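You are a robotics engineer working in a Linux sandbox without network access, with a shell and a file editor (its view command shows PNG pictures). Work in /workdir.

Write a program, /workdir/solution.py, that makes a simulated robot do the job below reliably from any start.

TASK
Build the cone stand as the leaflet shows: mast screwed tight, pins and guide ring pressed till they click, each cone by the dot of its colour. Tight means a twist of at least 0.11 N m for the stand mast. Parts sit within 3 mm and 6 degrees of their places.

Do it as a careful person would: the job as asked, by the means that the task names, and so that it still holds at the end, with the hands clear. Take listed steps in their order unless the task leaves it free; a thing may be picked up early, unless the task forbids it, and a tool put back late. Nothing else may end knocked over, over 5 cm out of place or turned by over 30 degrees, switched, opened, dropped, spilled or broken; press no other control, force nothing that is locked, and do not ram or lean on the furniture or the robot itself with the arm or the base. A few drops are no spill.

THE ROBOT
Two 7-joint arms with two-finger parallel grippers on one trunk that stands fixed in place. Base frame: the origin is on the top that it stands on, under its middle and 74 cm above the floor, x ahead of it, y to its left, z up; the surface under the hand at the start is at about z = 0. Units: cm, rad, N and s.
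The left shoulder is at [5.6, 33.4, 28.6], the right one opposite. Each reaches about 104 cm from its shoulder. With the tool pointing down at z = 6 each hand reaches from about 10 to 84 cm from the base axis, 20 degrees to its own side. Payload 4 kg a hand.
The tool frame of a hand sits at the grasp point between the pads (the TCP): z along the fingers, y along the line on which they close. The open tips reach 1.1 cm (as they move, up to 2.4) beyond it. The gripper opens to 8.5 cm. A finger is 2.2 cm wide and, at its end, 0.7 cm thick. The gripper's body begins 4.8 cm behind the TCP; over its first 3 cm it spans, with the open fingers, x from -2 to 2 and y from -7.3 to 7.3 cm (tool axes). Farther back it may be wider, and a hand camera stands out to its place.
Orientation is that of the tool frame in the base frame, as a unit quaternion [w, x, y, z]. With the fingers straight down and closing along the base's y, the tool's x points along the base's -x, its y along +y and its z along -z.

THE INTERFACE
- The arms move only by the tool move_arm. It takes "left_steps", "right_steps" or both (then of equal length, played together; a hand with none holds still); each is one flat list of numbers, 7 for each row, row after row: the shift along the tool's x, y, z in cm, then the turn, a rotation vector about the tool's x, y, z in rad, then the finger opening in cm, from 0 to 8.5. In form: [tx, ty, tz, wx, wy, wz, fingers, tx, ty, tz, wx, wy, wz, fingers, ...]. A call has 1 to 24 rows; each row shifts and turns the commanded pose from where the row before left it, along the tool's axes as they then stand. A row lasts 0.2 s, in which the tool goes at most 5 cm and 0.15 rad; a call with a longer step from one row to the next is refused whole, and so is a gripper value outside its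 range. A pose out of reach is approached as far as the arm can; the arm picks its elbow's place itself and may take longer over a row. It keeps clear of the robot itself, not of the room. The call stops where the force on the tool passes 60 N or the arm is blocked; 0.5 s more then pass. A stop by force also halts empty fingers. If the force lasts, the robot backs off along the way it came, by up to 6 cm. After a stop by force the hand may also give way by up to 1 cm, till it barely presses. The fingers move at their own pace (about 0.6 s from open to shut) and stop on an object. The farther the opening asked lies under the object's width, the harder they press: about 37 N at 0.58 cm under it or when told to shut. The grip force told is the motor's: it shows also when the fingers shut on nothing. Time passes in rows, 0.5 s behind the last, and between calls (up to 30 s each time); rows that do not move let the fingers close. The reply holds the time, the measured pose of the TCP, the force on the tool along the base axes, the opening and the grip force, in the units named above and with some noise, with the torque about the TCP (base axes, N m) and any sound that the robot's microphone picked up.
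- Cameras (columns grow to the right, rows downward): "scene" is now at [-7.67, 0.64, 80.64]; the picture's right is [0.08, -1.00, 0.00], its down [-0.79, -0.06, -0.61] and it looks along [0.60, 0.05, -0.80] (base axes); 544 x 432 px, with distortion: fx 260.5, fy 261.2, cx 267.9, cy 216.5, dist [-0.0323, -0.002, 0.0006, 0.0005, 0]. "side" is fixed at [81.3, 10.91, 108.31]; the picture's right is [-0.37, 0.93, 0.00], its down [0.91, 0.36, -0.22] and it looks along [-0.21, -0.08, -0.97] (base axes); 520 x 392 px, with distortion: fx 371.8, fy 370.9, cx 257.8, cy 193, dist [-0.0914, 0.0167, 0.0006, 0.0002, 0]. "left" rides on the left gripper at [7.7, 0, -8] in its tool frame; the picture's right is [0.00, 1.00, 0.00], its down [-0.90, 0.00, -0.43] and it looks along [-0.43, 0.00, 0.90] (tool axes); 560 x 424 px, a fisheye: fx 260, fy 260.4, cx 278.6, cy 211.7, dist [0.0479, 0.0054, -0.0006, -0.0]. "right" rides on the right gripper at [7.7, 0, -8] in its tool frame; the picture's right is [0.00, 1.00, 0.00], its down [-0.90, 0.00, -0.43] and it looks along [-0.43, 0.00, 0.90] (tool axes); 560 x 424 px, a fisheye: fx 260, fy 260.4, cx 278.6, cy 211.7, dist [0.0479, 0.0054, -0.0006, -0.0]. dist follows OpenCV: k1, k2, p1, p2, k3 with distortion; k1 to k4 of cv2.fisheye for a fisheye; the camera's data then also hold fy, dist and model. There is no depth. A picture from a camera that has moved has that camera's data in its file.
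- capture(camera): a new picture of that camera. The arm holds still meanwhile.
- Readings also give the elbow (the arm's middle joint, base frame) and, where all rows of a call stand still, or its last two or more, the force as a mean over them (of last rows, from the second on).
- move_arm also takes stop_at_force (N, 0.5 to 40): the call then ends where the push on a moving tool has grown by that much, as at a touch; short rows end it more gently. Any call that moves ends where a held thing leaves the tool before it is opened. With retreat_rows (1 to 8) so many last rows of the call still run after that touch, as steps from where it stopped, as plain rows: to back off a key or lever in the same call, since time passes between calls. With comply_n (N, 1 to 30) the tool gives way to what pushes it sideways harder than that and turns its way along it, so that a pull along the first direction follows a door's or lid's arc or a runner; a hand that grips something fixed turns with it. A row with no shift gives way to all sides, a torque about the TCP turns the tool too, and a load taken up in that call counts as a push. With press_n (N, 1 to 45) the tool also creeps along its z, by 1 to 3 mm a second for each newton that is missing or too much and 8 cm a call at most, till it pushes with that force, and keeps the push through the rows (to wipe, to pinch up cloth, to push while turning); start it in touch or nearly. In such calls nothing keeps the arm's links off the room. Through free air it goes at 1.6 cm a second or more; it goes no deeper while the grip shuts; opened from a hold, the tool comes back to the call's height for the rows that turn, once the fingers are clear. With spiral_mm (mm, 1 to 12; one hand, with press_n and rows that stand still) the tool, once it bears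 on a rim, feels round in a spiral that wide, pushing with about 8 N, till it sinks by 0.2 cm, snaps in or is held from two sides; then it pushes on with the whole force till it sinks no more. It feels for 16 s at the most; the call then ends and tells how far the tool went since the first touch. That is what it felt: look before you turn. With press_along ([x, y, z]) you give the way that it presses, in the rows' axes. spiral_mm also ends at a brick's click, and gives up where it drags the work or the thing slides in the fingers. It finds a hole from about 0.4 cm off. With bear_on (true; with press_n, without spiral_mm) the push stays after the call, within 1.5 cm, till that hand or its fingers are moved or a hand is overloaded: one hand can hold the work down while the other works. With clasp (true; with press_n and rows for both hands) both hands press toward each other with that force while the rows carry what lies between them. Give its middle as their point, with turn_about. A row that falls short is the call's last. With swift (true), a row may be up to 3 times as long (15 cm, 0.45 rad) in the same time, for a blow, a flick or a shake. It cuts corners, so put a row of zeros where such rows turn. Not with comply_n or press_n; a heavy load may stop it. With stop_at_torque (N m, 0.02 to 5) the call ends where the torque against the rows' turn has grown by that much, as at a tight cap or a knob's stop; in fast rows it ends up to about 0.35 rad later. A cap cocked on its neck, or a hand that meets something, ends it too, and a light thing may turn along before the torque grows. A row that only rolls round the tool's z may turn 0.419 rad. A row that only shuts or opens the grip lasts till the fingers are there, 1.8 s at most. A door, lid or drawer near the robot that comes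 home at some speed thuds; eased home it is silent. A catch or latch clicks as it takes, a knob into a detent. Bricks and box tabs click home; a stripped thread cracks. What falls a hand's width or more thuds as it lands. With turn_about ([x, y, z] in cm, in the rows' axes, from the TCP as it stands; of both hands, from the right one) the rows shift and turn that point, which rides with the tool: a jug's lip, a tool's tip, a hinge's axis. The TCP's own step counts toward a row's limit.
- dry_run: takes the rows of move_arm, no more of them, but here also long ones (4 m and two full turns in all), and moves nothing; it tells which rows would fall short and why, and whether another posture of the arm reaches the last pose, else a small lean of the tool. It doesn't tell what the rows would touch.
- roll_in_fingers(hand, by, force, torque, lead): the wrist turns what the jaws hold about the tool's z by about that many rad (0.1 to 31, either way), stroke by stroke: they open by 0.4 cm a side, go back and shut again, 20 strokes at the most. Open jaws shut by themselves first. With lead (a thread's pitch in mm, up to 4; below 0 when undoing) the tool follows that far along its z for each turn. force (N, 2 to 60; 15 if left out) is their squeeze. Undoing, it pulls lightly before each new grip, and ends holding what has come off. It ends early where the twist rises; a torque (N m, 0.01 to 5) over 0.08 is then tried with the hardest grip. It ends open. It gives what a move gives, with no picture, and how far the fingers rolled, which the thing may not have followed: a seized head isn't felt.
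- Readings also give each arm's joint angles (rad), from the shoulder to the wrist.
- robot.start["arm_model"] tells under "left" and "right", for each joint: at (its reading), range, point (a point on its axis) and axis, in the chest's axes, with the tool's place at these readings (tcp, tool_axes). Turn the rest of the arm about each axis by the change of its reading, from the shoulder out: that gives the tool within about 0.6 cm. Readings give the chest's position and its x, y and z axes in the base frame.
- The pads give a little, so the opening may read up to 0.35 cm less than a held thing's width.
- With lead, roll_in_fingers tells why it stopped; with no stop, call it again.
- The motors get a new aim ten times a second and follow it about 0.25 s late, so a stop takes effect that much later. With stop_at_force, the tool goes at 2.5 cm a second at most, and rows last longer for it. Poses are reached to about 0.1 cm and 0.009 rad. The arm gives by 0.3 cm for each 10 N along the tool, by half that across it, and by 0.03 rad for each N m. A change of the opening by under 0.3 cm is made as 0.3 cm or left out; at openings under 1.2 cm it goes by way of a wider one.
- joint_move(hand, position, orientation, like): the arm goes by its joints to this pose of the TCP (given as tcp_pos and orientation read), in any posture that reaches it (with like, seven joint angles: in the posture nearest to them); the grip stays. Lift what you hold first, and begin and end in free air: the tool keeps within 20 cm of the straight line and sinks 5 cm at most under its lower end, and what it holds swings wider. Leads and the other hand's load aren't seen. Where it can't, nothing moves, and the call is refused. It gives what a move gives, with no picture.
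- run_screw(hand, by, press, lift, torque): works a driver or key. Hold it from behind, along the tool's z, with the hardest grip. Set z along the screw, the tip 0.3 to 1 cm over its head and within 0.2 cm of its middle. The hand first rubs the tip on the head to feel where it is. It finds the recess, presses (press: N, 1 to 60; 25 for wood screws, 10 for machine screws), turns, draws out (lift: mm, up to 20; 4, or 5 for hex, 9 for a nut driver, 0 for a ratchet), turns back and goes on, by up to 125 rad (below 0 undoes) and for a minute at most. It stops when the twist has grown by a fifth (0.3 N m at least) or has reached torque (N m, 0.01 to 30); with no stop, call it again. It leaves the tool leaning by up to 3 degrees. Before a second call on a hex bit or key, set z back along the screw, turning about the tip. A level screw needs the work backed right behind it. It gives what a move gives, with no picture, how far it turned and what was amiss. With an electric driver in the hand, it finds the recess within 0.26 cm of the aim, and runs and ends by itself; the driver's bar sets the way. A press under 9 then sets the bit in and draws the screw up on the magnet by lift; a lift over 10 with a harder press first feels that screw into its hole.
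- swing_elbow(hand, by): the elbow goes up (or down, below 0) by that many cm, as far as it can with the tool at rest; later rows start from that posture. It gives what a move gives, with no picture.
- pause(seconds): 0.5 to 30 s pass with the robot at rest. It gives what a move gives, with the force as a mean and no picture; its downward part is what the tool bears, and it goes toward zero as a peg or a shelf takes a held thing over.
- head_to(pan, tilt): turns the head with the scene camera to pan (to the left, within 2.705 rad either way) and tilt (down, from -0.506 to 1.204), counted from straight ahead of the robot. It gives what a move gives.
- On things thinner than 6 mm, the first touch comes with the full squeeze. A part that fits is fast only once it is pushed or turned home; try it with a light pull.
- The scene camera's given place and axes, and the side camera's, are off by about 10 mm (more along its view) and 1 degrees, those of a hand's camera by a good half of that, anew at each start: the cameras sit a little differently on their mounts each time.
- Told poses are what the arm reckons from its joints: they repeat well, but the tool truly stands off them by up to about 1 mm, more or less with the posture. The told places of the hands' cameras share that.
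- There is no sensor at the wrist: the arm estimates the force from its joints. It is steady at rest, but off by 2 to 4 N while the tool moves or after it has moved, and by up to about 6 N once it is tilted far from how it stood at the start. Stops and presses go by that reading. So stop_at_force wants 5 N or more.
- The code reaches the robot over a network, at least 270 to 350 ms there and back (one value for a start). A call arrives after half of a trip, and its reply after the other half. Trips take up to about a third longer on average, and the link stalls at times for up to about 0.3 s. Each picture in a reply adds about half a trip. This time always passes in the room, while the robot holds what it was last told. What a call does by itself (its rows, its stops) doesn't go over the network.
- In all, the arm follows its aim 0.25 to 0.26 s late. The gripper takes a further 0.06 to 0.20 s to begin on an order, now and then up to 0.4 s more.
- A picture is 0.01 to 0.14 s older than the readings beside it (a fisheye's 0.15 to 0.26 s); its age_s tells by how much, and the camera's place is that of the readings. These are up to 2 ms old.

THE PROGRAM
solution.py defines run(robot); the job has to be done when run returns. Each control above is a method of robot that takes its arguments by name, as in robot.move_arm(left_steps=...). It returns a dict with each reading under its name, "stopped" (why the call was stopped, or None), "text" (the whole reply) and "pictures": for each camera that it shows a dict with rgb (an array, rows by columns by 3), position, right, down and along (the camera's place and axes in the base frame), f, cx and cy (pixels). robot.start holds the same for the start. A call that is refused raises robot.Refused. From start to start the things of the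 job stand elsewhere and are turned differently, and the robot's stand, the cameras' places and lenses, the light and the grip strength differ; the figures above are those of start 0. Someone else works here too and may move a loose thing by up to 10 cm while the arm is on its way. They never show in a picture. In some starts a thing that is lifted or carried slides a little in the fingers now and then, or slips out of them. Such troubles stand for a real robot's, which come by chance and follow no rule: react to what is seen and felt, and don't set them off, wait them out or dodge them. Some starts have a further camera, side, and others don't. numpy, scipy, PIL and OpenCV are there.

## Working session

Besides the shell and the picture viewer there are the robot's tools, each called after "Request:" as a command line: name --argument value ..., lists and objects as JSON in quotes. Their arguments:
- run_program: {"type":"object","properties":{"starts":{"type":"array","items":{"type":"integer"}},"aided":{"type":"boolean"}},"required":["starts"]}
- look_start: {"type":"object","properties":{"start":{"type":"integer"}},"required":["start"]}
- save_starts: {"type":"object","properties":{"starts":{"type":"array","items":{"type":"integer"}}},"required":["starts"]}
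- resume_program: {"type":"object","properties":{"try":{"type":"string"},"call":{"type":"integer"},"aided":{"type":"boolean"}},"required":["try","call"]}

Start 0 reads:
time_s: 0.0
left_tcp_pos: [45.05, 30.4, 26.32]
left_orientation: [0.001, 0.0, 1.0, 0.0]
left_contact_force: [0.0, 0.0, 0.0]
left_torque: [0.0, 0.0, 0.0]
left_opening: 8.52
left_grasp_force: 0.0
left_joint angles: [-0.757, 0.513, -1.234, 1.698, 0.503, 1.293, 2.562]
left_elbow: [20.01, 47.5, 65.48]
right_tcp_pos: [43.13, -15.94, 34.07]
right_orientation: [0.0, 0.0, 1.0, 0.0]
right_contact_force: [0.0, 0.0, 0.0]
right_torque: [0.0, 0.0, 0.0]
right_opening: 8.52
right_grasp_force: 0.0
right_joint angles: [-0.127, 0.321, -0.777, 1.461, 0.223, 1.45, 2.492]
right_elbow: [18.71, -35.39, 68.61]
chest position: [-0.01, 0.0, 28.57]
chest axes: [[1.0, 0.0, 0.0], [0.0, 1.0, 0.0], [0.0, 0.0, 1.0]]
head pan, tilt: [0.077, 0.92]
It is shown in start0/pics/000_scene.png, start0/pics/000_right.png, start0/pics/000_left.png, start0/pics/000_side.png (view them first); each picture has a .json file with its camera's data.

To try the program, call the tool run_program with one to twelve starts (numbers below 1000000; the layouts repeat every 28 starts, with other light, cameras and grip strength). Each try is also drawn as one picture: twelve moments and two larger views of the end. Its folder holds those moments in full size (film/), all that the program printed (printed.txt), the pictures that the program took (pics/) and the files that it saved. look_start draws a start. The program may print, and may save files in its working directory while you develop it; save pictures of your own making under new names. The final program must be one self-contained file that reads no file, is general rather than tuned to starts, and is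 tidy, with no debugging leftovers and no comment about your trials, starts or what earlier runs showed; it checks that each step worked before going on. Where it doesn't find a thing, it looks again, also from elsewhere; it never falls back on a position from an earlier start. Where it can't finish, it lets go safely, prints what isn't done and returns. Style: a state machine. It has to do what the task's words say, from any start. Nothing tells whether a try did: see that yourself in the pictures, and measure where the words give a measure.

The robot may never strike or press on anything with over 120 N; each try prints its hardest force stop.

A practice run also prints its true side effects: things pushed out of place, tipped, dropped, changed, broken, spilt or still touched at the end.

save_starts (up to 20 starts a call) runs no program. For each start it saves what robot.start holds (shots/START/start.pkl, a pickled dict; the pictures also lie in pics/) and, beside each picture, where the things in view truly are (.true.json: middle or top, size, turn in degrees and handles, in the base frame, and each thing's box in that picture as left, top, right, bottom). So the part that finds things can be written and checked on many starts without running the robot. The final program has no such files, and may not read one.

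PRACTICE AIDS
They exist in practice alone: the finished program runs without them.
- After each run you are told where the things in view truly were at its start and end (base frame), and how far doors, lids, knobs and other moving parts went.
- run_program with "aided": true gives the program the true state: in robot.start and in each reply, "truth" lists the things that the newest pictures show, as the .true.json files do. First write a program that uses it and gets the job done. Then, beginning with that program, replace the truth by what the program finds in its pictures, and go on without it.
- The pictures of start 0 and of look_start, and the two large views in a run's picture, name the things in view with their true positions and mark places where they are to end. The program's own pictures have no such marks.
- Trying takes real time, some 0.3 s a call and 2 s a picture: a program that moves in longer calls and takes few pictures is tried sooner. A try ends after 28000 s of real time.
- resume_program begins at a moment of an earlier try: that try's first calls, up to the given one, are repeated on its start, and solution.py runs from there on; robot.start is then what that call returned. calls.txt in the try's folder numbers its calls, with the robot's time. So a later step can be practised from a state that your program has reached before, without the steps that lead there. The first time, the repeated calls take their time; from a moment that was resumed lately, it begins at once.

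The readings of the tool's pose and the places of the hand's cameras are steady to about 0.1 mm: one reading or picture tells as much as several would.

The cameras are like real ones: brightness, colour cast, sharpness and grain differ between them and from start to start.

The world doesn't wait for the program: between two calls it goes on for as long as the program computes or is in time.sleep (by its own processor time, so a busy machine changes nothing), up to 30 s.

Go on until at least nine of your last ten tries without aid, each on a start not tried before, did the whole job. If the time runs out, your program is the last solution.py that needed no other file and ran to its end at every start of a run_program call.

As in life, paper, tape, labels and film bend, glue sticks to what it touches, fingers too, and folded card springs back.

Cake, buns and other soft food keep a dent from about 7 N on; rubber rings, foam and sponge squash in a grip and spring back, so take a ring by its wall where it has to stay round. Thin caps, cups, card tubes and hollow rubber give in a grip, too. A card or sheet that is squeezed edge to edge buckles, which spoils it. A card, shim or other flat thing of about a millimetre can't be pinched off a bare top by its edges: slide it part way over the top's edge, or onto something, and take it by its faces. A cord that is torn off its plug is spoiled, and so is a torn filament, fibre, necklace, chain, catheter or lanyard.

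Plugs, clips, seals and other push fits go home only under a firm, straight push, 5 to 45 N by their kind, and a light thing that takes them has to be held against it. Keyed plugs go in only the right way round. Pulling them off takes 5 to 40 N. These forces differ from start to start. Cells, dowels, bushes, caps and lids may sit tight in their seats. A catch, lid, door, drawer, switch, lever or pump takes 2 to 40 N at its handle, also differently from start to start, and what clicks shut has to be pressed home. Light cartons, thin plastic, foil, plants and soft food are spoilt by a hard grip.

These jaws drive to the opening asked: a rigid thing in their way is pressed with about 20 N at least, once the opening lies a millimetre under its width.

```bash
cd /workdir; ls -laR . | head -50; cat start0/pics/*.json; nproc; python3 -c "import cv2, scipy, numpy; print(cv2.__version__, scipy.__version__, numpy.__version__)"
```

```text
.:
total 16
drwxr-xr-x  4 agent agent 4096 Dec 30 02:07 .
drwxr-xr-x 22 root  root  4096 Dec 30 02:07 ..
drwxr-xr-x  2 agent agent 4096 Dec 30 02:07 pics
drwxr-xr-x  3 agent agent 4096 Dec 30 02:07 start0

./pics:
total 8
drwxr-xr-x 2 agent agent 4096 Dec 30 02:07 .
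drwxr-xr-x 4 agent agent 4096 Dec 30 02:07 ..

./start0:
total 12
drwxr-xr-x 3 agent agent 4096 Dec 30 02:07 .
drwxr-xr-x 4 agent agent 4096 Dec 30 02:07 ..
drwxr-xr-x 2 agent agent 4096 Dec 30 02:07 pics

./start0/pics:
total 1332
drwxr-xr-x 2 agent agent   4096 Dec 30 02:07 .
drwxr-xr-x 3 agent agent   4096 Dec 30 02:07 ..
-rw-r--r-- 1 agent agent    265 Jan  1  1970 000_left.json
-rw-r--r-- 1 agent agent 336794 Jan  1  1970 000_left.png
-rw-r--r-- 1 agent agent    267 Jan  1  1970 000_right.json
-rw-r--r-- 1 agent agent 346122 Jan  1  1970 000_right.png
-rw-r--r-- 1 agent agent    270 Jan  1  1970 000_scene.json
-rw-r--r-- 1 agent agent 342040 Jan  1  1970 000_scene.png
-rw-r--r-- 1 agent agent    272 Jan  1  1970 000_side.json
-rw-r--r-- 1 agent agent 307197 Jan  1  1970 000_side.png
{"position": [37.4, 30.4, 34.35], "right": [-0.0014, 1.0, -0.0005], "down": [0.9023, 0.0015, 0.4312], "along": [0.4312, 0.0002, -0.9023], "f": 260.0, "cx": 278.6, "cy": 211.7, "fy": 260.4, "dist": [0.0479, 0.0054, -0.0006, -0.0], "model": "fisheye", "age_s": 0.157}{"position": [35.36, -16.05, 41.96], "right": [-0.0012, 1.0, 0.0011], "down": [0.9029, 0.0006, 0.4298], "along": [0.4298, 0.0015, -0.9029], "f": 260.0, "cx": 278.6, "cy": 211.7, "fy": 260.4, "dist": [0.0479, 0.0054, -0.0006, -0.0], "model": "fisheye", "age_s": 0.232}{"position": [-7.67, 0.64, 80.64], "right": [0.0769, -0.997, 0.0], "down": [-0.793, -0.0611, -0.6062], "along": [0.6044, 0.0466, -0.7953], "f": 260.5, "cx": 267.9, "cy": 216.5, "fy": 261.2, "dist": [-0.0323, -0.002, 0.0006, 0.0005, 0], "model": "radial", "age_s": 0.033}{"position": [81.3, 10.91, 108.31], "right": [-0.3706, 0.9288, 0.0], "down": [0.9053, 0.3612, -0.2234], "along": [-0.2075, -0.0828, -0.9747], "f": 371.8, "cx": 257.8, "cy": 193.0, "fy": 370.9, "dist":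 [-0.0914, 0.0167, 0.0006, 0.0002, 0], "model": "radial", "age_s": 0.02}2
4.12.0 1.16.1 2.3.5
```

View /workdir/start0/pics/000_scene.png

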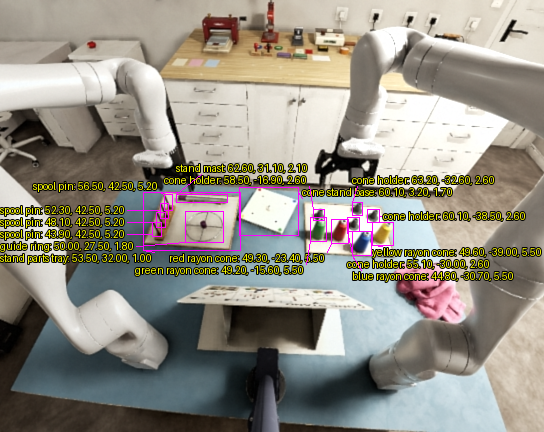

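View /workdir/start0/pics/000_right.png

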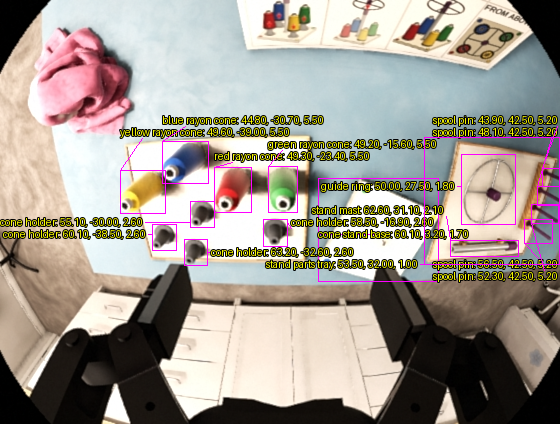

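View /workdir/start0/pics/000_left.png

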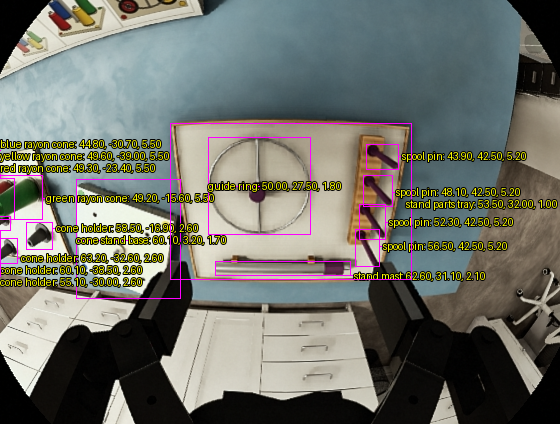

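View /workdir/start0/pics/000_side.png

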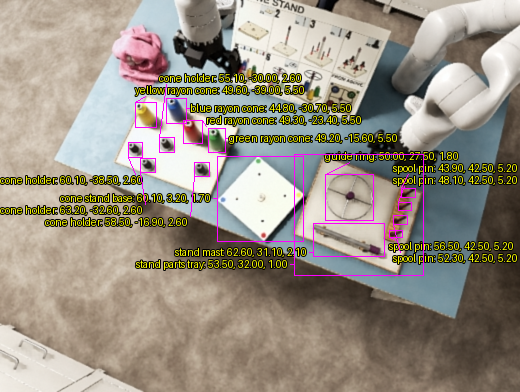

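Request:
save_starts --starts '[0,1,2,3,4,5,6,7,8,9,10,11,12,13]'

```text
shots/0: start.pkl, pics/000_scene.true.json, pics/000_right.true.json, pics/000_left.true.json, pics/000_side.true.json
shots/1: start.pkl, pics/000_scene.true.json, pics/000_right.true.json, pics/000_left.true.json, pics/000_side.true.json
shots/2: start.pkl, pics/000_scene.true.json, pics/000_right.true.json, pics/000_left.true.json, pics/000_side.true.json
shots/3: start.pkl, pics/000_scene.true.json, pics/000_right.true.json, pics/000_left.true.json, pics/000_side.true.json
shots/4: start.pkl, pics/000_scene.true.json, pics/000_right.true.json, pics/000_left.true.json, pics/000_side.true.json
shots/5: start.pkl, pics/000_scene.true.json, pics/000_right.true.json, pics/000_left.true.json, pics/000_side.true.json
shots/6: start.pkl, pics/000_scene.true.json, pics/000_right.true.json, pics/000_left.true.json, pics/000_side.true.json
shots/7: start.pkl, pics/000_scene.true.json, pics/000_right.true.json, pics/000_left.true.json, pics/000_side.true.json
shots/8: start.pkl, pics/000_scene.true.json, pics/000_right.true.json, pics/000_left.true.json, pics/000_side.true.json
shots/9: start.pkl, pics/000_scene.true.json, pics/000_right.true.json, pics/000_left.true.json, pics/000_side.true.json
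shots/10: start.pkl, pics/000_scene.true.json, pics/000_right.true.json, pics/000_left.true.json, pics/000_side.true.json
shots/11: start.pkl, pics/000_scene.true.json, pics/000_right.true.json, pics/000_left.true.json, pics/000_side.true.json
shots/12: start.pkl, pics/000_scene.true.json, pics/000_right.true.json, pics/000_left.true.json, pics/000_side.true.json
shots/13: start.pkl, pics/000_scene.true.json, pics/000_right.true.json, pics/000_left.true.json, pics/000_side.true.json
```

Request:
save_starts --starts '[14,15,16,17,18,19,20,21,22,23,24,25,26,27]'

```text
shots/14: start.pkl, pics/000_scene.true.json, pics/000_right.true.json, pics/000_left.true.json, pics/000_side.true.json
shots/15: start.pkl, pics/000_scene.true.json, pics/000_right.true.json, pics/000_left.true.json, pics/000_side.true.json
shots/16: start.pkl, pics/000_scene.true.json, pics/000_right.true.json, pics/000_left.true.json, pics/000_side.true.json
shots/17: start.pkl, pics/000_scene.true.json, pics/000_right.true.json, pics/000_left.true.json, pics/000_side.true.json
shots/18: start.pkl, pics/000_scene.true.json, pics/000_right.true.json, pics/000_left.true.json, pics/000_side.true.json
shots/19: start.pkl, pics/000_scene.true.json, pics/000_right.true.json, pics/000_left.true.json, pics/000_side.true.json
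shots/20: start.pkl, pics/000_scene.true.json, pics/000_right.true.json, pics/000_left.true.json, pics/000_side.true.json
shots/21: start.pkl, pics/000_scene.true.json, pics/000_right.true.json, pics/000_left.true.json, pics/000_side.true.json
shots/22: start.pkl, pics/000_scene.true.json, pics/000_right.true.json, pics/000_left.true.json, pics/000_side.true.json
shots/23: start.pkl, pics/000_scene.true.json, pics/000_right.true.json, pics/000_left.true.json, pics/000_side.true.json
shots/24: start.pkl, pics/000_scene.true.json, pics/000_right.true.json, pics/000_left.true.json, pics/000_side.true.json
shots/25: start.pkl, pics/000_scene.true.json, pics/000_right.true.json, pics/000_left.true.json, pics/000_side.true.json
shots/26: start.pkl, pics/000_scene.true.json, pics/000_right.true.json, pics/000_left.true.json, pics/000_side.true.json
shots/27: start.pkl, pics/000_scene.true.json, pics/000_right.true.json, pics/000_left.true.json, pics/000_side.true.json
```

```bash
cd /workdir; ls shots/0 shots/0/pics; cat shots/0/pics/000_side.true.json; echo; python3 -c "
import pickle
d=pickle.load(open('shots/0/start.pkl','rb'))
for k,v in d.items():
    if k=='pictures':
        for c,p in v.items(): print(c,{a:(b if a!='rgb' else b.shape) for a,b in p.items()})
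    else: print(k,':',v)
"
```

```text
shots/0:
pics
start.pkl

shots/0/pics:
000_left.json
000_left.png
000_left.true.json
000_right.json
000_right.png
000_right.true.json
000_scene.json
000_scene.png
000_scene.true.json
000_side.json
000_side.png
000_side.true.json
{"time_s": 0.0, "things": [{"name": "cone stand base", "centre": [60.1, 3.2, 1.7], "size": [18.0, 18.0, 3.4], "yaw": 160.0, "tilt": 0, "foot_top_z": [0.0, 3.4], "box": [217, 156, 303, 241]}, {"name": "cone holder", "centre": [60.1, -38.5, 2.6], "size": [4.4, 4.4, 4.2], "yaw": 1.0, "tilt": 0, "foot_top_z": [0.5, 4.7], "box": [128, 142, 142, 157]}, {"name": "red rayon cone", "centre": [49.3, -23.4, 5.5], "size": [4.9, 4.7, 10.0], "yaw": 1.0, "tilt": 0, "foot_top_z": [0.5, 10.5], "box": [183, 120, 202, 143]}, {"name": "cone holder", "centre": [63.2, -32.6, 2.6], "size": [4.4, 4.4, 4.2], "yaw": -176.0, "tilt": 0, "foot_top_z": [0.5, 4.7], "box": [140, 158, 155, 172]}, {"name": "yellow rayon cone", "centre": [49.6, -39.0, 5.5], "size": [4.9, 4.7, 10.0], "yaw": 1.0, "tilt": 0, "foot_top_z": [0.5, 10.5], "box": [135, 102, 156, 127]}, {"name": "cone holder", "centre": [55.1, -30.0, 2.6], "size": [4.4, 4.4, 4.2], "yaw": 36.0, "tilt": 0, "foot_top_z": [0.5, 4.7], "box": [159, 137, 174, 152]}, {"name": "green rayon cone", "centre": [49.2, -15.6, 5.5], "size": [4.9, 4.7, 10.0], "yaw": 1.0, "tilt": 0, "foot_top_z": [0.5, 10.5], "box": [208, 128, 225, 152]}, {"name": "cone holder", "centre": [58.5, -16.9, 2.6], "size": [4.4, 4.4, 4.2], "yaw": 168.0, "tilt": 0, "foot_top_z": [0.5, 4.7], "box": [194, 162, 209, 176]}, {"name": "blue rayon cone", "centre": [44.8, -30.7, 5.5], "size": [4.9, 4.7, 10.0], "yaw": -144.0, "tilt": 0, "foot_top_z": [0.5, 10.5], "box": [166, 98, 186, 123]}, {"name": "spool pin", "centre": [56.5, 42.5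, 5.2], "size": [1.6, 1.6, 8.8], "yaw": 0.0, "tilt": 0, "foot_top_z": [0.8, 9.6], "box": [389, 230, 402, 237]}, {"name": "spool pin", "centre": [52.3, 42.5, 5.2], "size": [1.6, 1.6, 8.8], "yaw": 0.0, "tilt": 0, "foot_top_z": [0.8, 9.6], "box": [393, 215, 407, 224]}, {"name": "spool pin", "centre": [48.1, 42.5, 5.2], "size": [1.6, 1.6, 8.8], "yaw": 0.0, "tilt": 0, "foot_top_z": [0.8, 9.6], "box": [398, 202, 411, 210]}, {"name": "spool pin", "centre": [43.9, 42.5, 5.2], "size": [1.6, 1.6, 8.8], "yaw": 0.0, "tilt": 0, "foot_top_z": [0.8, 9.6], "box": [401, 188, 415, 197]}, {"name": "stand mast", "centre": [62.6, 31.1, 2.1], "size": [2.2, 2.2, 21.2], "yaw": -180.0, "tilt": 90, "foot_top_z": [0.9, 3.3], "box": [313, 223, 384, 256]}, {"name": "guide ring", "centre": [50.0, 27.5, 1.8], "size": [14.5, 14.5, 2.7], "yaw": 0.0, "tilt": 0, "foot_top_z": [0.4, 3.1], "box": [325, 174, 373, 220]}, {"name": "stand parts tray", "centre": [53.5, 32.0, 1.0], "size": [32.0, 26.0, 2.0], "yaw": 90.0, "tilt": 0, "foot_top_z": [0.0, 2.0], "box": [294, 154, 423, 275]}]}
stopped : None
text : time_s: 0.0
left_tcp_pos: [45.05, 30.4, 26.32]
left_orientation: [0.001, 0.0, 1.0, 0.0]
left_contact_force: [0.0, 0.0, 0.0]
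left_torque: [0.0, 0.0, 0.0]
left_opening: 8.52
left_grasp_force: 0.0
left_joint angles: [-0.757, 0.513, -1.234, 1.698, 0.503, 1.293, 2.562]
left_elbow: [20.01, 47.5, 65.48]
right_tcp_pos: [43.13, -15.94, 34.07]
right_orientation: [0.0, 0.0, 1.0, 0.0]
right_contact_force: [0.0, 0.0, 0.0]
right_torque: [0.0, 0.0, 0.0]
right_opening: 8.52
right_grasp_force: 0.0
right_joint angles: [-0.127, 0.321, -0.777, 1.461, 0.223, 1.45, 2.492]
right_elbow: [18.71, -35.39, 68.61]
chest position: [-0.01, 0.0, 28.57]
chest axes: [[1.0, 0.0, 0.0], [0.0, 1.0, 0.0], [0.0, 0.0, 1.0]]
head pan, tilt: [0.077, 0.92]
time_s : 0.0
left_tcp_pos : [45.05, 30.4, 26.32]
left_orientation : [0.001, 0.0, 1.0, 0.0]
left_contact_force : [0.0, 0.0, 0.0]
left_torque : [0.0, 0.0, 0.0]
left_opening : 8.52
left_grasp_force : 0.0
left_joint angles : [-0.757, 0.513, -1.234, 1.698, 0.503, 1.293, 2.562]
left_elbow : [20.01, 47.5, 65.48]
right_tcp_pos : [43.13, -15.94, 34.07]
right_orientation : [0.0, 0.0, 1.0, 0.0]
right_contact_force : [0.0, 0.0, 0.0]
right_torque : [0.0, 0.0, 0.0]
right_opening : 8.52
right_grasp_force : 0.0
right_joint angles : [-0.127, 0.321, -0.777, 1.461, 0.223, 1.45, 2.492]
right_elbow : [18.71, -35.39, 68.61]
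chest position : [-0.01, 0.0, 28.57]
chest axes : [[1.0, 0.0, 0.0], [0.0, 1.0, 0.0], [0.0, 0.0, 1.0]]
head pan, tilt : [0.077, 0.92]
scene {'position': array([-7.67,  0.64, 80.64]), 'right': array([ 0.0769, -0.997 ,  0.    ]), 'down': array([-0.793 , -0.0611, -0.6062]), 'along': array([ 0.6044,  0.0466, -0.7953]), 'f': 260.5, 'cx': 267.9, 'cy': 216.5, 'fy': 261.2, 'dist': array([-0.0323, -0.002 ,  0.0006,  0.0005,  0.    ]), 'model': 'radial', 'age_s': 0.033, 'rgb': (432, 544, 3)}
right {'position': array([ 35.36, -16.05,  41.96]), 'right': array([-0.0012,  1.    ,  0.0011]), 'down': array([9.029e-01, 6.000e-04, 4.298e-01]), 'along': array([ 0.4298,  0.0015, -0.9029]), 'f': 260.0, 'cx': 278.6, 'cy': 211.7, 'fy': 260.4, 'dist': array([ 0.0479,  0.0054, -0.0006, -0.    ]), 'model': 'fisheye', 'age_s': 0.232, 'rgb': (424, 560, 3)}
left {'position': array([37.4 , 30.4 , 34.35]), 'right': array([-1.4e-03,  1.0e+00, -5.0e-04]), 'down': array([0.9023, 0.0015, 0.4312]), 'along': array([ 4.312e-01,  2.000e-04, -9.023e-01]), 'f': 260.0, 'cx': 278.6, 'cy': 211.7, 'fy': 260.4, 'dist': array([ 0.0479,  0.0054, -0.0006, -0.    ]), 'model': 'fisheye', 'age_s': 0.157, 'rgb': (424, 560, 3)}
side {'position': array([ 81.3 ,  10.91, 108.31]), 'right': array([-0.3706,  0.9288,  0.    ]), 'down': array([ 0.9053,  0.3612, -0.2234]), 'along': array([-0.2075, -0.0828, -0.9747]), 'f': 371.8, 'cx': 257.8, 'cy': 193.0, 'fy': 370.9, 'dist': array([-0.0914,  0.0167,  0.0006,  0.0002,  0.    ]), 'model': 'radial', 'age_s': 0.02, 'rgb': (392, 520, 3)}
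arm_model : {'left': {'at': [-0.75747, 0.51295, -1.23342, 1.69873, 0.50213, 1.29364, 2.56197], 'range': [[-3.05433, 3.05433], [-2.19911, 2.19911], [-3.05433, 3.05433], [0.03491, 2.53073], [-3.05433, 3.05433], [-2.04204, 2.04204], [-3.05433, 3.05433]], 'point': [[6.0, 33.0, -12.83], [5.63, 33.39, 0.0], [12.69, 40.95, 18.33], [19.96, 47.53, 36.96], [36.51, 36.04, 31.58], [45.03, 30.45, 28.69], [45.04, 30.42, 11.95]], 'axis': [[0.0, 0.0, -1.0], [-0.6871, 0.7265, 0.0], [0.3566, 0.3372, 0.8713], [0.3699, 0.8054, -0.4631], [0.8054, -0.5264, -0.2723], [0.5471, 0.837, 0.0], [0.0012, -0.0008, -1.0]], 'slides': [False, False, False, False, False, False, False], 'tcp': [45.06, 30.41, -2.26], 'tool_axes': [[-1.0, -0.0007, -0.0012], [-0.0007, 1.0, -0.0008], [0.0012, -0.0008, -1.0]]}, 'right': {'at': [-0.12811, 0.32149, -0.7765, 1.46102, 0.2241, 1.45054, 2.4925], 'range': [[-3.05433, 3.05433], [-2.19911, 2.19911], [-3.05433, 3.05433], [0.03491, 2.53073], [-3.05433, 3.05433], [-2.04204, 2.04204], [-3.05433, 3.05433]], 'point': [[6.0, -33.0, -12.83], [5.93, -33.53, 0.0], [12.44, -35.01, 19.96], [18.67, -35.36, 40.07], [34.79, -22.34, 37.71], [43.15, -15.96, 36.43], [43.13, -15.94, 19.69]], 'axis': [[0.0, 0.0, 1.0], [0.1277, 0.9918, 0.0], [-0.3133, 0.0403, -0.9488], [-0.5684, 0.7924, 0.2214], [-0.7905, -0.6005, 0.12], [-0.6048, 0.7964, 0.0008], [0.0006, -0.0006, 1.0]], 'slides': [False, False, False, False, False, False, False], 'tcp': [43.12, -15.93, 5.48], 'tool_axes': [[-1.0, -0.0005, 0.0006], [-0.0005, 1.0, 0.0006], [-0.0006, 0.0006, -1.0]]}}
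```

```bash
cd /workdir; cat > truthlist.py <<'E'
import json,glob,pickle
for s in range(28):
    d=pickle.load(open(f'shots/{s}/start.pkl','rb'))
    th={}
    for f in sorted(glob.glob(f'shots/{s}/pics/*.true.json')):
        for t in json.load(open(f))['things']:
            th[(t['name'],tuple(t['centre']))]=t
    print('==',s,list(d['pictures']),d['left_tcp_pos'],d['right_tcp_pos'],d['head pan, tilt'])
    print('  '+' | '.join(f"{k[0].replace(' rayon','').replace('cone stand ','').replace('stand ','').replace('spool ','').replace('cone holder','H')} {k[1]} {t['yaw']:.0f}"+(f" {t['size']}" if s<3 or 'mast' in k[0] or 'base' in k[0] else '') for k,t in sorted(th.items())))
E
python3 truthlist.py
python3 -c "
import cv2,numpy as np
for cam in ['scene']:
    ims=[cv2.imread(f'shots/{s}/pics/000_{cam}.png') for s in range(12)]
    cv2.imwrite('m_'+cam+'.png',np.vstack([np.hstack(ims[i:i+3]) for i in range(0,12,3)]))
"
```

```text
== 0 ['scene', 'right', 'left', 'side'] [45.05, 30.4, 26.32] [43.13, -15.94, 34.07] [0.077, 0.92]
  blue cone (44.8, -30.7, 5.5) -144 [4.9, 4.7, 10.0] | H (55.1, -30.0, 2.6) 36 [4.4, 4.4, 4.2] | H (58.5, -16.9, 2.6) 168 [4.4, 4.4, 4.2] | H (60.1, -38.5, 2.6) 1 [4.4, 4.4, 4.2] | H (63.2, -32.6, 2.6) -176 [4.4, 4.4, 4.2] | base (60.1, 3.2, 1.7) 160 [18.0, 18.0, 3.4] | green cone (49.2, -15.6, 5.5) 1 [4.9, 4.7, 10.0] | guide ring (50.0, 27.5, 1.8) 0 [14.5, 14.5, 2.7] | red cone (49.3, -23.4, 5.5) 1 [4.9, 4.7, 10.0] | pin (43.9, 42.5, 5.2) 0 [1.6, 1.6, 8.8] | pin (48.1, 42.5, 5.2) 0 [1.6, 1.6, 8.8] | pin (52.3, 42.5, 5.2) 0 [1.6, 1.6, 8.8] | pin (56.5, 42.5, 5.2) 0 [1.6, 1.6, 8.8] | mast (62.6, 31.1, 2.1) -180 [2.2, 2.2, 21.2] | parts tray (53.5, 32.0, 1.0) 90 [32.0, 26.0, 2.0] | yellow cone (49.6, -39.0, 5.5) 1 [4.9, 4.7, 10.0]
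== 1 ['scene', 'right', 'left', 'side'] [40.21, 22.27, 28.21] [45.19, -8.57, 29.44] [0.009, 0.922]
  blue cone (48.7, -29.6, 5.5) -1 [4.9, 4.7, 10.0] | H (54.9, -20.7, 2.6) -2 [4.4, 4.4, 4.2] | H (59.2, -29.7, 2.6) -1 [4.4, 4.4, 4.2] | H (59.5, -14.5, 2.6) -1 [4.4, 4.4, 4.2] | H (61.2, -38.6, 2.6) -79 [4.4, 4.4, 4.2] | base (50.5, 2.4, 1.7) 84 [18.0, 18.0, 3.4] | green cone (50.1, -12.6, 5.5) 59 [4.9, 4.7, 10.0] | guide ring (48.8, 28.3, 1.8) 178 [14.5, 14.5, 2.7] | red cone (48.9, -21.8, 5.5) -1 [4.9, 4.7, 10.0] | pin (43.4, 42.6, 5.2) 1 [1.6, 1.6, 8.8] | pin (47.6, 42.7, 5.2) 1 [1.6, 1.6, 8.8] | pin (51.8, 42.7, 5.2) 1 [1.6, 1.6, 8.8] | pin (56.0, 42.8, 5.2) 1 [1.6, 1.6, 8.8] | mast (62.2, 31.4, 2.1) -179 [2.2, 2.2, 21.2] | parts tray (53.2, 32.2, 1.0) 91 [32.0, 26.0, 2.0] | yellow cone (48.5, -37.4, 5.5) -1 [4.9, 4.7, 10.0]
== 2 ['scene', 'right', 'left', 'side'] [40.47, 21.74, 32.23] [44.2, -12.74, 25.19] [-0.051, 0.923]
  blue cone (49.1, -36.5, 5.5) 2 [4.9, 4.7, 10.0] | H (57.0, -19.8, 2.6) 12 [4.4, 4.4, 4.2] | H (59.6, -36.0, 2.6) 2 [4.4, 4.4, 4.2] | H (60.8, -44.8, 2.6) -86 [4.4, 4.4, 4.2] | H (62.1, -29.1, 2.6) -123 [4.4, 4.4, 4.2] | base (51.1, -4.7, 1.7) 89 [18.0, 18.0, 3.4] | cone tray (53.5, -32.4, 0.5) 92 [32.0, 24.0, 0.9] | green cone (48.6, -19.7, 5.5) -77 [4.9, 4.7, 10.0] | guide ring (47.0, 22.5, 1.8) -8 [14.5, 14.5, 2.7] | red cone (45.7, -27.4, 5.5) -175 [4.9, 4.7, 10.0] | pin (43.2, 38.2, 5.2) -8 [1.6, 1.6, 8.8] | pin (47.3, 37.6, 5.2) -8 [1.6, 1.6, 8.8] | pin (51.5, 37.0, 5.2) -8 [1.6, 1.6, 8.8] | pin (55.6, 36.4, 5.2) -8 [1.6, 1.6, 8.8] | mast (59.9, 24.2, 2.1) 172 [2.2, 2.2, 21.2] | yellow cone (48.7, -45.8, 5.5) -65 [4.9, 4.7, 10.0]
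== 3 ['scene', 'right', 'left', 'side'] [53.48, 26.84, 27.0] [47.37, -26.68, 29.62] [0.03, 0.82]
  blue cone (50.3, -37.4, 5.5) 88 | H (55.1, -45.7, 2.6) -60 | H (58.5, -39.2, 2.6) -8 | H (58.7, -23.2, 2.6) 178 | H (59.5, -31.6, 2.6) -8 | base (59.5, -5.6, 1.7) -89 [18.0, 18.0, 3.4] | green cone (50.2, -22.3, 5.5) -8 | guide ring (49.3, 18.6, 1.8) -3 | red cone (52.9, -30.5, 5.5) 177 | pin (44.0, 33.9, 5.2) -3 | pin (48.2, 33.7, 5.2) -3 | pin (52.4, 33.5, 5.2) -3 | pin (56.6, 33.3, 5.2) -3 | mast (62.1, 21.6, 2.1) 177 [2.2, 2.2, 21.2] | parts tray (53.1, 22.9, 1.0) 87 | yellow cone (47.0, -45.5, 5.5) -8
== 4 ['scene', 'right', 'left', 'side'] [43.02, 33.24, 28.55] [43.56, -14.69, 26.35] [-0.003, 1.04]
  blue cone (49.0, -29.5, 5.5) -6 | H (55.8, -29.9, 2.6) 178 | H (57.1, -15.2, 2.6) 67 | H (60.3, -23.0, 2.6) -6 | H (61.7, -38.6, 2.6) 91 | base (47.6, 3.6, 1.7) 89 [18.0, 18.0, 3.4] | green cone (50.7, -14.0, 5.5) -6 | guide ring (46.8, 30.6, 1.8) 142 | red cone (49.8, -21.7, 5.5) -6 | pin (43.6, 44.4, 5.2) -6 | pin (47.8, 44.0, 5.2) -6 | pin (52.0, 43.5, 5.2) -6 | pin (56.1, 43.1, 5.2) -6 | mast (61.0, 31.1, 2.1) 174 [2.2, 2.2, 21.2] | parts tray (52.0, 33.0, 1.0) 84 | yellow cone (44.1, -36.0, 5.5) 175
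== 5 ['scene', 'right', 'left', 'side'] [43.16, 15.75, 30.95] [49.4, -22.69, 24.31] [-0.084, 0.939]
  blue cone (46.6, -38.5, 5.5) 154 | H (58.2, -23.4, 2.6) -93 | H (59.3, -46.4, 2.6) -3 | H (60.1, -31.2, 2.6) -3 | H (62.5, -38.9, 2.6) 166 | base (49.9, -6.1, 1.7) 90 [18.0, 18.0, 3.4] | cone tray (53.9, -34.7, 0.5) 87 | green cone (50.1, -22.8, 5.5) -3 | guide ring (46.0, 20.3, 1.8) -3 | red cone (45.1, -29.5, 5.5) 122 | pin (43.2, 34.5, 5.2) -10 | pin (47.4, 33.7, 5.2) -10 | pin (51.5, 33.0, 5.2) -10 | pin (55.7, 32.3, 5.2) -10 | mast (59.6, 20.0, 2.1) 170 [2.2, 2.2, 21.2] | yellow cone (52.4, -47.5, 5.5) 72
== 6 ['scene', 'right', 'left', 'side'] [46.17, 28.77, 33.76] [45.43, -6.78, 28.3] [0.093, 0.929]
  blue cone (49.9, -24.0, 5.5) -76 | H (55.4, -32.4, 2.6) -171 | H (56.6, -9.0, 2.6) 4 | H (57.2, -16.6, 2.6) 4 | H (57.8, -24.2, 2.6) 4 | base (49.0, 7.9, 1.7) 96 [18.0, 18.0, 3.4] | cone tray (51.5, -20.9, 0.5) 94 | green cone (48.4, -8.6, 5.5) 59 | guide ring (46.7, 29.3, 1.8) 174 | red cone (43.3, -16.9, 5.5) -113 | pin (42.3, 47.3, 5.2) -3 | pin (46.5, 47.1, 5.2) -3 | pin (50.7, 46.9, 5.2) -3 | pin (54.9, 46.7, 5.2) -3 | mast (60.3, 35.0, 2.1) 177 [2.2, 2.2, 21.2] | yellow cone (48.0, -32.9, 5.5) 4
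== 7 ['scene', 'right', 'left', 'side'] [44.5, 31.2, 28.4] [43.45, -14.86, 33.72] [-0.005, 0.925]
  blue cone (50.4, -30.7, 5.5) 8 | H (58.6, -14.1, 2.6) 8 | H (59.0, -38.5, 2.6) -135 | H (59.7, -21.6, 2.6) 8 | H (64.2, -28.3, 2.6) 164 | base (50.5, 3.2, 1.7) 93 [18.0, 18.0, 3.4] | green cone (49.3, -14.0, 5.5) -159 | guide ring (47.3, 29.8, 1.8) -8 | red cone (48.1, -24.4, 5.5) 168 | pin (43.4, 45.5, 5.2) -8 | pin (47.6, 44.9, 5.2) -8 | pin (51.8, 44.3, 5.2) -8 | pin (55.9, 43.7, 5.2) -8 | mast (60.3, 31.6, 2.1) 172 [2.2, 2.2, 21.2] | parts tray (51.5, 33.7, 1.0) 82 | yellow cone (49.0, -38.8, 5.5) 128
== 8 ['scene', 'right', 'left', 'side'] [48.35, 24.84, 26.36] [49.88, -33.57, 26.37] [-0.096, 0.984]
  blue cone (18.9, -18.6, 5.5) -128 | H (22.9, -37.4, 2.6) -16 | H (27.4, -28.9, 2.6) -45 | H (30.9, -22.7, 2.6) 8 | H (37.4, -16.3, 2.6) -18 | base (49.1, -2.2, 1.7) 33 [18.0, 18.0, 3.4] | leaflet (32.3, 30.7, 13.3) 36 | green cone (31.0, -10.5, 5.5) -45 | guide ring (64.7, 21.5, 1.8) -121 | red cone (25.5, -16.0, 5.5) -45 | pin (70.8, 34.1, 5.2) -50 | pin (73.5, 30.9, 5.2) -50 | pin (76.2, 27.7, 5.2) -50 | pin (78.9, 24.4, 5.2) -50 | mast (74.1, 12.5, 2.1) 130 [2.2, 2.2, 21.2] | yellow cone (16.2, -30.5, 5.5) 67
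== 9 ['scene', 'right', 'left', 'side'] [40.01, 22.64, 30.35] [37.35, -4.53, 35.06] [0.065, 1.079]
  blue cone (47.5, -28.2, 5.5) 1 | H (55.3, -35.9, 2.6) -14 | H (57.7, -12.7, 2.6) 1 | H (57.8, -20.3, 2.6) 1 | H (59.9, -28.5, 2.6) 98 | base (49.6, 4.4, 1.7) 94 [18.0, 18.0, 3.4] | leaflet (22.0, -2.8, 13.3) 89 | green cone (50.6, -11.2, 5.5) -179 | guide ring (47.6, 28.4, 1.8) 130 | red cone (47.3, -20.4, 5.5) 1 | pin (43.7, 44.4, 5.2) -5 | pin (47.9, 44.0, 5.2) -5 | pin (52.0, 43.7, 5.2) -5 | pin (56.2, 43.3, 5.2) -5 | mast (61.4, 31.5, 2.1) 175 [2.2, 2.2, 21.2] | yellow cone (44.4, -34.9, 5.5) 89
== 10 ['scene', 'right', 'left', 'side'] [44.28, 31.58, 28.9] [45.04, -9.31, 27.26] [0.035, 0.747]
  blue cone (52.0, -29.2, 5.5) -9 | H (56.7, -39.6, 2.6) -14 | H (58.9, -23.8, 2.6) 20 | H (59.0, -13.6, 2.6) -128 | H (62.1, -31.5, 2.6) 108 | base (51.9, 5.1, 1.7) 91 [18.0, 18.0, 3.4] | green cone (49.1, -14.6, 5.5) 0 | guide ring (50.0, 27.5, 1.8) 0 | red cone (44.6, -21.7, 5.5) -59 | pin (43.9, 42.5, 5.2) 0 | pin (48.1, 42.5, 5.2) 0 | pin (52.3, 42.5, 5.2) 0 | pin (56.5, 42.5, 5.2) 0 | mast (62.6, 31.1, 2.1) -180 [2.2, 2.2, 21.2] | parts tray (53.5, 32.0, 1.0) 90 | yellow cone (49.0, -38.0, 5.5) 0
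== 11 ['scene', 'right', 'left', 'side'] [45.01, 30.53, 25.23] [44.45, -11.88, 25.01] [0.047, 0.922]
  blue cone (45.1, -30.7, 5.5) 105 | H (56.4, -14.6, 2.6) -83 | H (58.7, -30.3, 2.6) 1 | H (58.8, -37.9, 2.6) 1 | H (61.6, -21.0, 2.6) 170 | base (53.2, 3.4, 1.7) 2 [18.0, 18.0, 3.4] | green cone (48.0, -14.9, 5.5) 1 | guide ring (49.0, 28.5, 1.8) -2 | red cone (44.6, -21.7, 5.5) 166 | pin (43.5, 43.7, 5.2) -2 | pin (47.7, 43.5, 5.2) -2 | pin (51.9, 43.4, 5.2) -2 | pin (56.1, 43.2, 5.2) -2 | mast (61.7, 31.6, 2.1) 178 [2.2, 2.2, 21.2] | parts tray (52.7, 32.8, 1.0) 88 | yellow cone (48.3, -38.3, 5.5) 1
== 12 ['scene', 'right', 'left', 'side'] [42.73, 16.95, 31.08] [50.22, -20.73, 27.15] [-0.12, 0.873]
  blue cone (48.3, -41.5, 5.5) 1 | H (53.9, -34.4, 2.6) 178 | H (58.6, -24.7, 2.6) 12 | H (58.9, -48.8, 2.6) 1 | H (62.2, -41.0, 2.6) 146 | base (52.8, -7.6, 1.7) -82 [18.0, 18.0, 3.4] | cone tray (52.7, -37.5, 0.5) 91 | green cone (48.0, -25.9, 5.5) 1 | guide ring (46.9, 15.5, 1.8) 131 | red cone (43.7, -33.0, 5.5) 155 | pin (43.1, 33.1, 5.2) -2 | pin (47.3, 33.0, 5.2) -2 | pin (51.5, 32.9, 5.2) -2 | pin (55.7, 32.7, 5.2) -2 | mast (61.4, 21.2, 2.1) 178 [2.2, 2.2, 21.2] | yellow cone (48.4, -49.3, 5.5) 1
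== 13 ['scene', 'right', 'left', 'side'] [40.14, 22.34, 30.61] [43.36, -15.37, 34.66] [-0.012, 0.939]
  blue cone (53.3, -24.5, 5.5) -172 | H (59.5, -29.8, 2.6) 0 | H (59.5, -22.2, 2.6) 0 | H (60.3, -13.6, 2.6) 175 | H (60.5, -39.4, 2.6) -158 | base (47.9, 3.0, 1.7) 85 [18.0, 18.0, 3.4] | green cone (51.8, -13.7, 5.5) -97 | guide ring (48.1, 28.0, 1.8) -5 | red cone (44.4, -21.5, 5.5) -122 | pin (43.3, 43.4, 5.2) -5 | pin (47.5, 43.1, 5.2) -5 | pin (51.7, 42.7, 5.2) -5 | pin (55.9, 42.3, 5.2) -5 | mast (60.9, 30.5, 2.1) 175 [2.2, 2.2, 21.2] | parts tray (52.0, 32.1, 1.0) 85 | yellow cone (49.2, -36.3, 5.5) 37
== 14 ['scene', 'right', 'left', 'side'] [49.21, 35.42, 33.27] [43.26, -15.56, 30.7] [0.023, 0.836]
  blue cone (49.0, -29.9, 5.5) 0 | H (45.2, -38.0, 2.6) 29 | H (59.5, -29.8, 2.6) 0 | H (59.5, -14.6, 2.6) 0 | H (60.8, -20.7, 2.6) -166 | base (51.6, 1.8, 1.7) 91 [18.0, 18.0, 3.4] | green cone (47.5, -14.6, 5.5) 29 | guide ring (50.8, 29.5, 1.8) 127 | red cone (49.0, -22.1, 5.5) 0 | pin (44.9, 41.5, 5.2) 5 | pin (49.1, 41.8, 5.2) 5 | pin (53.3, 42.2, 5.2) 5 | pin (57.5, 42.5, 5.2) 5 | mast (64.5, 31.7, 2.1) -175 [2.2, 2.2, 21.2] | parts tray (55.4, 31.8, 1.0) 95 | yellow cone (52.8, -38.6, 5.5) -9
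== 15 ['scene', 'right', 'left', 'side'] [43.99, 13.23, 27.52] [46.47, -28.15, 31.09] [-0.302, 0.911]
  blue cone (46.5, -39.4, 5.5) -157 | H (59.5, -47.4, 2.6) 0 | H (59.5, -39.8, 2.6) 0 | H (59.5, -32.2, 2.6) 0 | H (59.5, -24.6, 2.6) 0 | base (50.9, -7.7, 1.7) -81 [18.0, 18.0, 3.4] | green cone (49.0, -24.3, 5.5) 0 | guide ring (50.0, 17.0, 1.8) 1 | red cone (46.8, -31.5, 5.5) -138 | pin (43.7, 31.9, 5.2) 1 | pin (47.9, 32.0, 5.2) 1 | pin (52.1, 32.0, 5.2) 1 | pin (56.3, 32.1, 5.2) 1 | mast (62.5, 20.8, 2.1) -179 [2.2, 2.2, 21.2] | parts tray (53.5, 21.6, 1.0) 91 | yellow cone (46.4, -48.4, 5.5) -25
== 16 ['scene', 'right', 'left', 'side'] [45.9, 29.08, 26.58] [45.08, -9.09, 27.23] [0.0, 0.756]
  blue cone (45.9, -29.0, 5.5) -97 | H (55.8, -22.6, 2.6) 179 | H (57.6, -30.6, 2.6) -158 | H (59.5, -37.4, 2.6) 0 | H (59.5, -14.6, 2.6) 0 | base (60.1, 3.2, 1.7) -162 [18.0, 18.0, 3.4] | green cone (50.3, -12.9, 5.5) 88 | guide ring (47.9, 28.5, 1.8) -3 | red cone (49.0, -22.1, 5.5) 0 | pin (42.6, 43.8, 5.2) -3 | pin (46.8, 43.6, 5.2) -3 | pin (51.0, 43.3, 5.2) -3 | pin (55.2, 43.1, 5.2) -3 | mast (60.6, 31.3, 2.1) 177 [2.2, 2.2, 21.2] | parts tray (51.6, 32.8, 1.0) 87 | yellow cone (45.8, -37.6, 5.5) 59
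== 17 ['scene', 'right', 'left', 'side'] [41.42, 19.89, 27.86] [44.66, -10.85, 28.67] [0.023, 1.037]
  blue cone (21.3, -19.8, 5.5) -151 | H (22.8, -33.8, 2.6) 65 | H (27.6, -27.1, 2.6) -46 | H (33.0, -21.8, 2.6) -46 | H (38.5, -16.5, 2.6) -46 | base (49.7, -1.9, 1.7) 44 [18.0, 18.0, 3.4] | leaflet (21.8, 19.8, 13.3) 50 | green cone (30.6, -9.2, 5.5) 14 | guide ring (60.0, 19.2, 1.8) -174 | red cone (25.8, -14.2, 5.5) -46 | pin (67.5, 34.2, 5.2) -42 | pin (70.6, 31.4, 5.2) -42 | pin (73.7, 28.5, 5.2) -42 | pin (76.8, 25.7, 5.2) -42 | mast (73.7, 13.2, 2.1) 138 [2.2, 2.2, 21.2] | yellow cone (11.9, -22.6, 5.5) 27
== 18 ['scene', 'right', 'left', 'side'] [50.04, 37.76, 29.05] [53.57, -9.14, 29.16] [0.01, 0.901]
  blue cone (59.6, -29.1, 5.5) -85 | H (51.8, -21.4, 2.6) -175 | H (59.1, -36.3, 2.6) -1 | H (59.4, -13.5, 2.6) -1 | H (61.7, -22.2, 2.6) -175 | base (52.2, 2.8, 1.7) 84 [18.0, 18.0, 3.4] | green cone (52.3, -12.5, 5.5) -144 | guide ring (49.6, 24.3, 1.8) 98 | red cone (44.7, -21.8, 5.5) 59 | pin (45.2, 42.1, 5.2) 1 | pin (49.4, 42.1, 5.2) 1 | pin (53.6, 42.2, 5.2) 1 | pin (57.8, 42.2, 5.2) 1 | mast (63.9, 30.9, 2.1) 1 [2.2, 2.2, 21.2] | parts tray (54.9, 31.7, 1.0) 91 | yellow cone (46.0, -36.7, 5.5) -138
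== 19 ['scene', 'right', 'left', 'side'] [48.15, 25.26, 32.71] [36.91, -7.36, 33.96] [0.065, 0.916]
  blue cone (49.0, -29.9, 5.5) 0 | H (57.1, -16.3, 2.6) -87 | H (59.5, -37.4, 2.6) 0 | H (59.5, -22.2, 2.6) 0 | H (62.9, -30.0, 2.6) 71 | base (51.6, 2.4, 1.7) 89 [18.0, 18.0, 3.4] | leaflet (22.1, -4.2, 13.3) 86 | green cone (49.0, -14.3, 5.5) 0 | guide ring (50.8, 24.8, 1.8) -55 | red cone (49.0, -22.1, 5.5) 0 | pin (45.8, 42.1, 5.2) 1 | pin (50.0, 42.2, 5.2) 1 | pin (54.2, 42.3, 5.2) 1 | pin (58.4, 42.4, 5.2) 1 | mast (64.7, 31.1, 2.1) -179 [2.2, 2.2, 21.2] | yellow cone (51.4, -37.1, 5.5) 51
== 20 ['scene', 'right', 'left', 'side'] [45.0, 30.49, 25.55] [43.29, -15.63, 25.86] [0.0, 0.913]
  blue cone (49.0, -29.9, 5.5) 0 | H (59.5, -14.6, 2.6) 0 | H (60.9, -21.7, 2.6) 137 | H (61.2, -37.4, 2.6) -111 | H (62.0, -28.8, 2.6) 101 | base (57.7, 2.6, 1.7) -179 [18.0, 18.0, 3.4] | green cone (51.5, -15.7, 5.5) -96 | guide ring (47.5, 29.7, 1.8) 122 | red cone (48.7, -23.6, 5.5) 89 | pin (44.8, 43.6, 5.2) -8 | pin (49.0, 43.0, 5.2) -8 | pin (53.1, 42.4, 5.2) -8 | pin (57.3, 41.7, 5.2) -8 | mast (61.6, 29.6, 2.1) 172 [2.2, 2.2, 21.2] | parts tray (52.8, 31.8, 1.0) 82 | yellow cone (44.8, -37.1, 5.5) -119
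== 21 ['scene', 'right', 'left', 'side'] [41.5, 19.76, 31.27] [47.6, -26.29, 31.35] [-0.061, 0.782]
  blue cone (52.4, -41.0, 5.5) 4 | H (56.9, -32.7, 2.6) -125 | H (58.3, -48.3, 2.6) 142 | H (58.5, -22.5, 2.6) -173 | H (60.5, -39.5, 2.6) 6 | base (52.1, -7.7, 1.7) 88 [18.0, 18.0, 3.4] | green cone (50.6, -24.9, 5.5) 82 | guide ring (51.0, 12.9, 1.8) -7 | red cone (47.0, -33.8, 5.5) -160 | pin (43.3, 31.6, 5.2) 1 | pin (47.5, 31.7, 5.2) 1 | pin (51.7, 31.8, 5.2) 1 | pin (55.9, 31.9, 5.2) 1 | mast (62.1, 20.6, 2.1) 1 [2.2, 2.2, 21.2] | parts tray (53.1, 21.3, 1.0) 91 | yellow cone (51.0, -48.5, 5.5) 6
== 22 ['scene', 'right', 'left', 'side'] [43.24, 15.6, 33.05] [48.09, -25.32, 31.44] [-0.138, 0.946]
  blue cone (44.0, -38.9, 5.5) -56 | H (58.8, -41.1, 2.6) -2 | H (59.3, -25.9, 2.6) -2 | H (60.1, -47.3, 2.6) -16 | H (62.5, -34.8, 2.6) 74 | base (55.7, -8.4, 1.7) -100 [18.0, 18.0, 3.4] | cone tray (53.0, -37.1, 0.5) 88 | green cone (51.7, -24.5, 5.5) -42 | guide ring (50.0, 17.5, 1.8) 0 | red cone (52.7, -32.8, 5.5) -161 | pin (43.9, 32.5, 5.2) 0 | pin (48.1, 32.5, 5.2) 0 | pin (52.3, 32.5, 5.2) 0 | pin (56.5, 32.5, 5.2) 0 | mast (62.6, 21.1, 2.1) -180 [2.2, 2.2, 21.2] | yellow cone (52.8, -50.3, 5.5) 111
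== 23 ['scene', 'right', 'left', 'side'] [44.24, 12.71, 27.0] [47.91, -25.67, 33.22] [0.012, 0.89]
  blue cone (69.4, -28.8, 5.5) 46 | H (66.1, -9.9, 2.6) 74 | H (69.7, -16.7, 2.6) 160 | H (73.4, -23.2, 2.6) 34 | H (83.8, -23.8, 2.6) 58 | base (47.3, -6.2, 1.7) 134 [18.0, 18.0, 3.4] | green cone (58.4, -19.0, 5.5) 61 | guide ring (32.4, 13.2, 1.8) 50 | red cone (63.8, -23.4, 5.5) 46 | pin (17.0, 18.2, 5.2) 50 | pin (19.7, 21.4, 5.2) 50 | pin (22.4, 24.6, 5.2) 50 | pin (25.1, 27.9, 5.2) 50 | mast (37.7, 25.2, 2.1) -130 [2.2, 2.2, 21.2] | parts tray (31.2, 18.8, 1.0) 140 | yellow cone (76.5, -31.4, 5.5) 62
== 24 ['scene', 'right', 'left', 'side'] [46.12, 42.47, 25.13] [37.54, -2.73, 33.7] [0.112, 0.935]
  blue cone (51.2, -19.1, 5.5) 130 | H (59.6, -2.9, 2.6) 1 | H (59.7, -10.5, 2.6) 1 | H (59.8, -18.1, 2.6) 1 | H (62.5, -24.9, 2.6) 19 | base (47.5, 13.0, 1.7) 90 [18.0, 18.0, 3.4] | green cone (52.8, -1.9, 5.5) 91 | guide ring (47.8, 36.6, 1.8) 174 | red cone (44.5, -10.4, 5.5) 42 | pin (42.4, 51.4, 5.2) 4 | pin (46.6, 51.6, 5.2) 4 | pin (50.8, 51.9, 5.2) 4 | pin (55.0, 52.2, 5.2) 4 | mast (61.8, 41.3, 2.1) -176 [2.2, 2.2, 21.2] | parts tray (52.7, 41.6, 1.0) 94 | yellow cone (53.9, -26.6, 5.5) -164
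== 25 ['scene', 'right', 'left', 'side'] [46.34, 50.24, 34.81] [37.47, -3.26, 27.73] [0.281, 0.974]
  blue cone (49.6, -19.3, 5.5) -12 | H (58.7, -0.7, 2.6) 102 | H (58.8, -17.8, 2.6) 3 | H (59.2, -25.4, 2.6) 3 | H (60.0, -9.4, 2.6) -99 | base (48.0, 14.2, 1.7) 88 [18.0, 18.0, 3.4] | leaflet (20.5, 4.4, 13.3) 99 | green cone (47.5, -2.8, 5.5) 3 | guide ring (51.0, 37.5, 1.8) -2 | red cone (44.1, -9.6, 5.5) 0 | pin (45.5, 52.8, 5.2) -2 | pin (49.7, 52.6, 5.2) -2 | pin (53.9, 52.4, 5.2) -2 | pin (58.1, 52.2, 5.2) -2 | mast (63.7, 40.6, 2.1) 178 [2.2, 2.2, 21.2] | yellow cone (48.8, -26.2, 5.5) 3
== 26 ['scene', 'right', 'left', 'side'] [40.95, 20.83, 30.39] [44.07, -13.04, 27.56] [-0.112, 0.915]
  blue cone (45.3, -31.7, 5.5) -173 | H (56.8, -15.6, 2.6) -10 | H (58.2, -38.3, 2.6) 68 | H (60.2, -22.7, 2.6) 1 | H (62.4, -30.1, 2.6) 173 | base (55.4, 1.6, 1.7) -87 [18.0, 18.0, 3.4] | cone tray (54.3, -26.6, 0.5) 91 | green cone (49.5, -15.1, 5.5) 1 | guide ring (49.1, 24.2, 1.8) -155 | red cone (55.1, -29.5, 5.5) -110 | pin (43.9, 42.5, 5.2) 0 | pin (48.1, 42.5, 5.2) 0 | pin (52.3, 42.5, 5.2) 0 | pin (56.5, 42.5, 5.2) 0 | mast (62.6, 31.1, 2.1) -180 [2.2, 2.2, 21.2] | yellow cone (45.5, -39.3, 5.5) 68
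== 27 ['scene', 'right', 'left', 'side'] [44.61, 11.16, 33.17] [42.72, -17.09, 30.04] [-0.098, 0.939]
  blue cone (45.1, -43.0, 5.5) -153 | H (56.6, -41.6, 2.6) 31 | H (58.3, -25.8, 2.6) 2 | H (58.5, -33.4, 2.6) 2 | H (59.0, -48.6, 2.6) 2 | base (48.8, -8.0, 1.7) 90 [18.0, 18.0, 3.4] | leaflet (21.0, -3.0, 13.3) 92 | green cone (47.8, -25.8, 5.5) 2 | guide ring (49.2, 13.6, 1.8) 104 | red cone (48.4, -34.8, 5.5) 84 | pin (43.9, 32.5, 5.2) 0 | pin (48.1, 32.5, 5.2) 0 | pin (52.3, 32.5, 5.2) 0 | pin (56.5, 32.5, 5.2) 0 | mast (62.4, 21.1, 2.1) 0 [2.2, 2.2, 21.2] | yellow cone (51.0, -50.7, 5.5) 37
```

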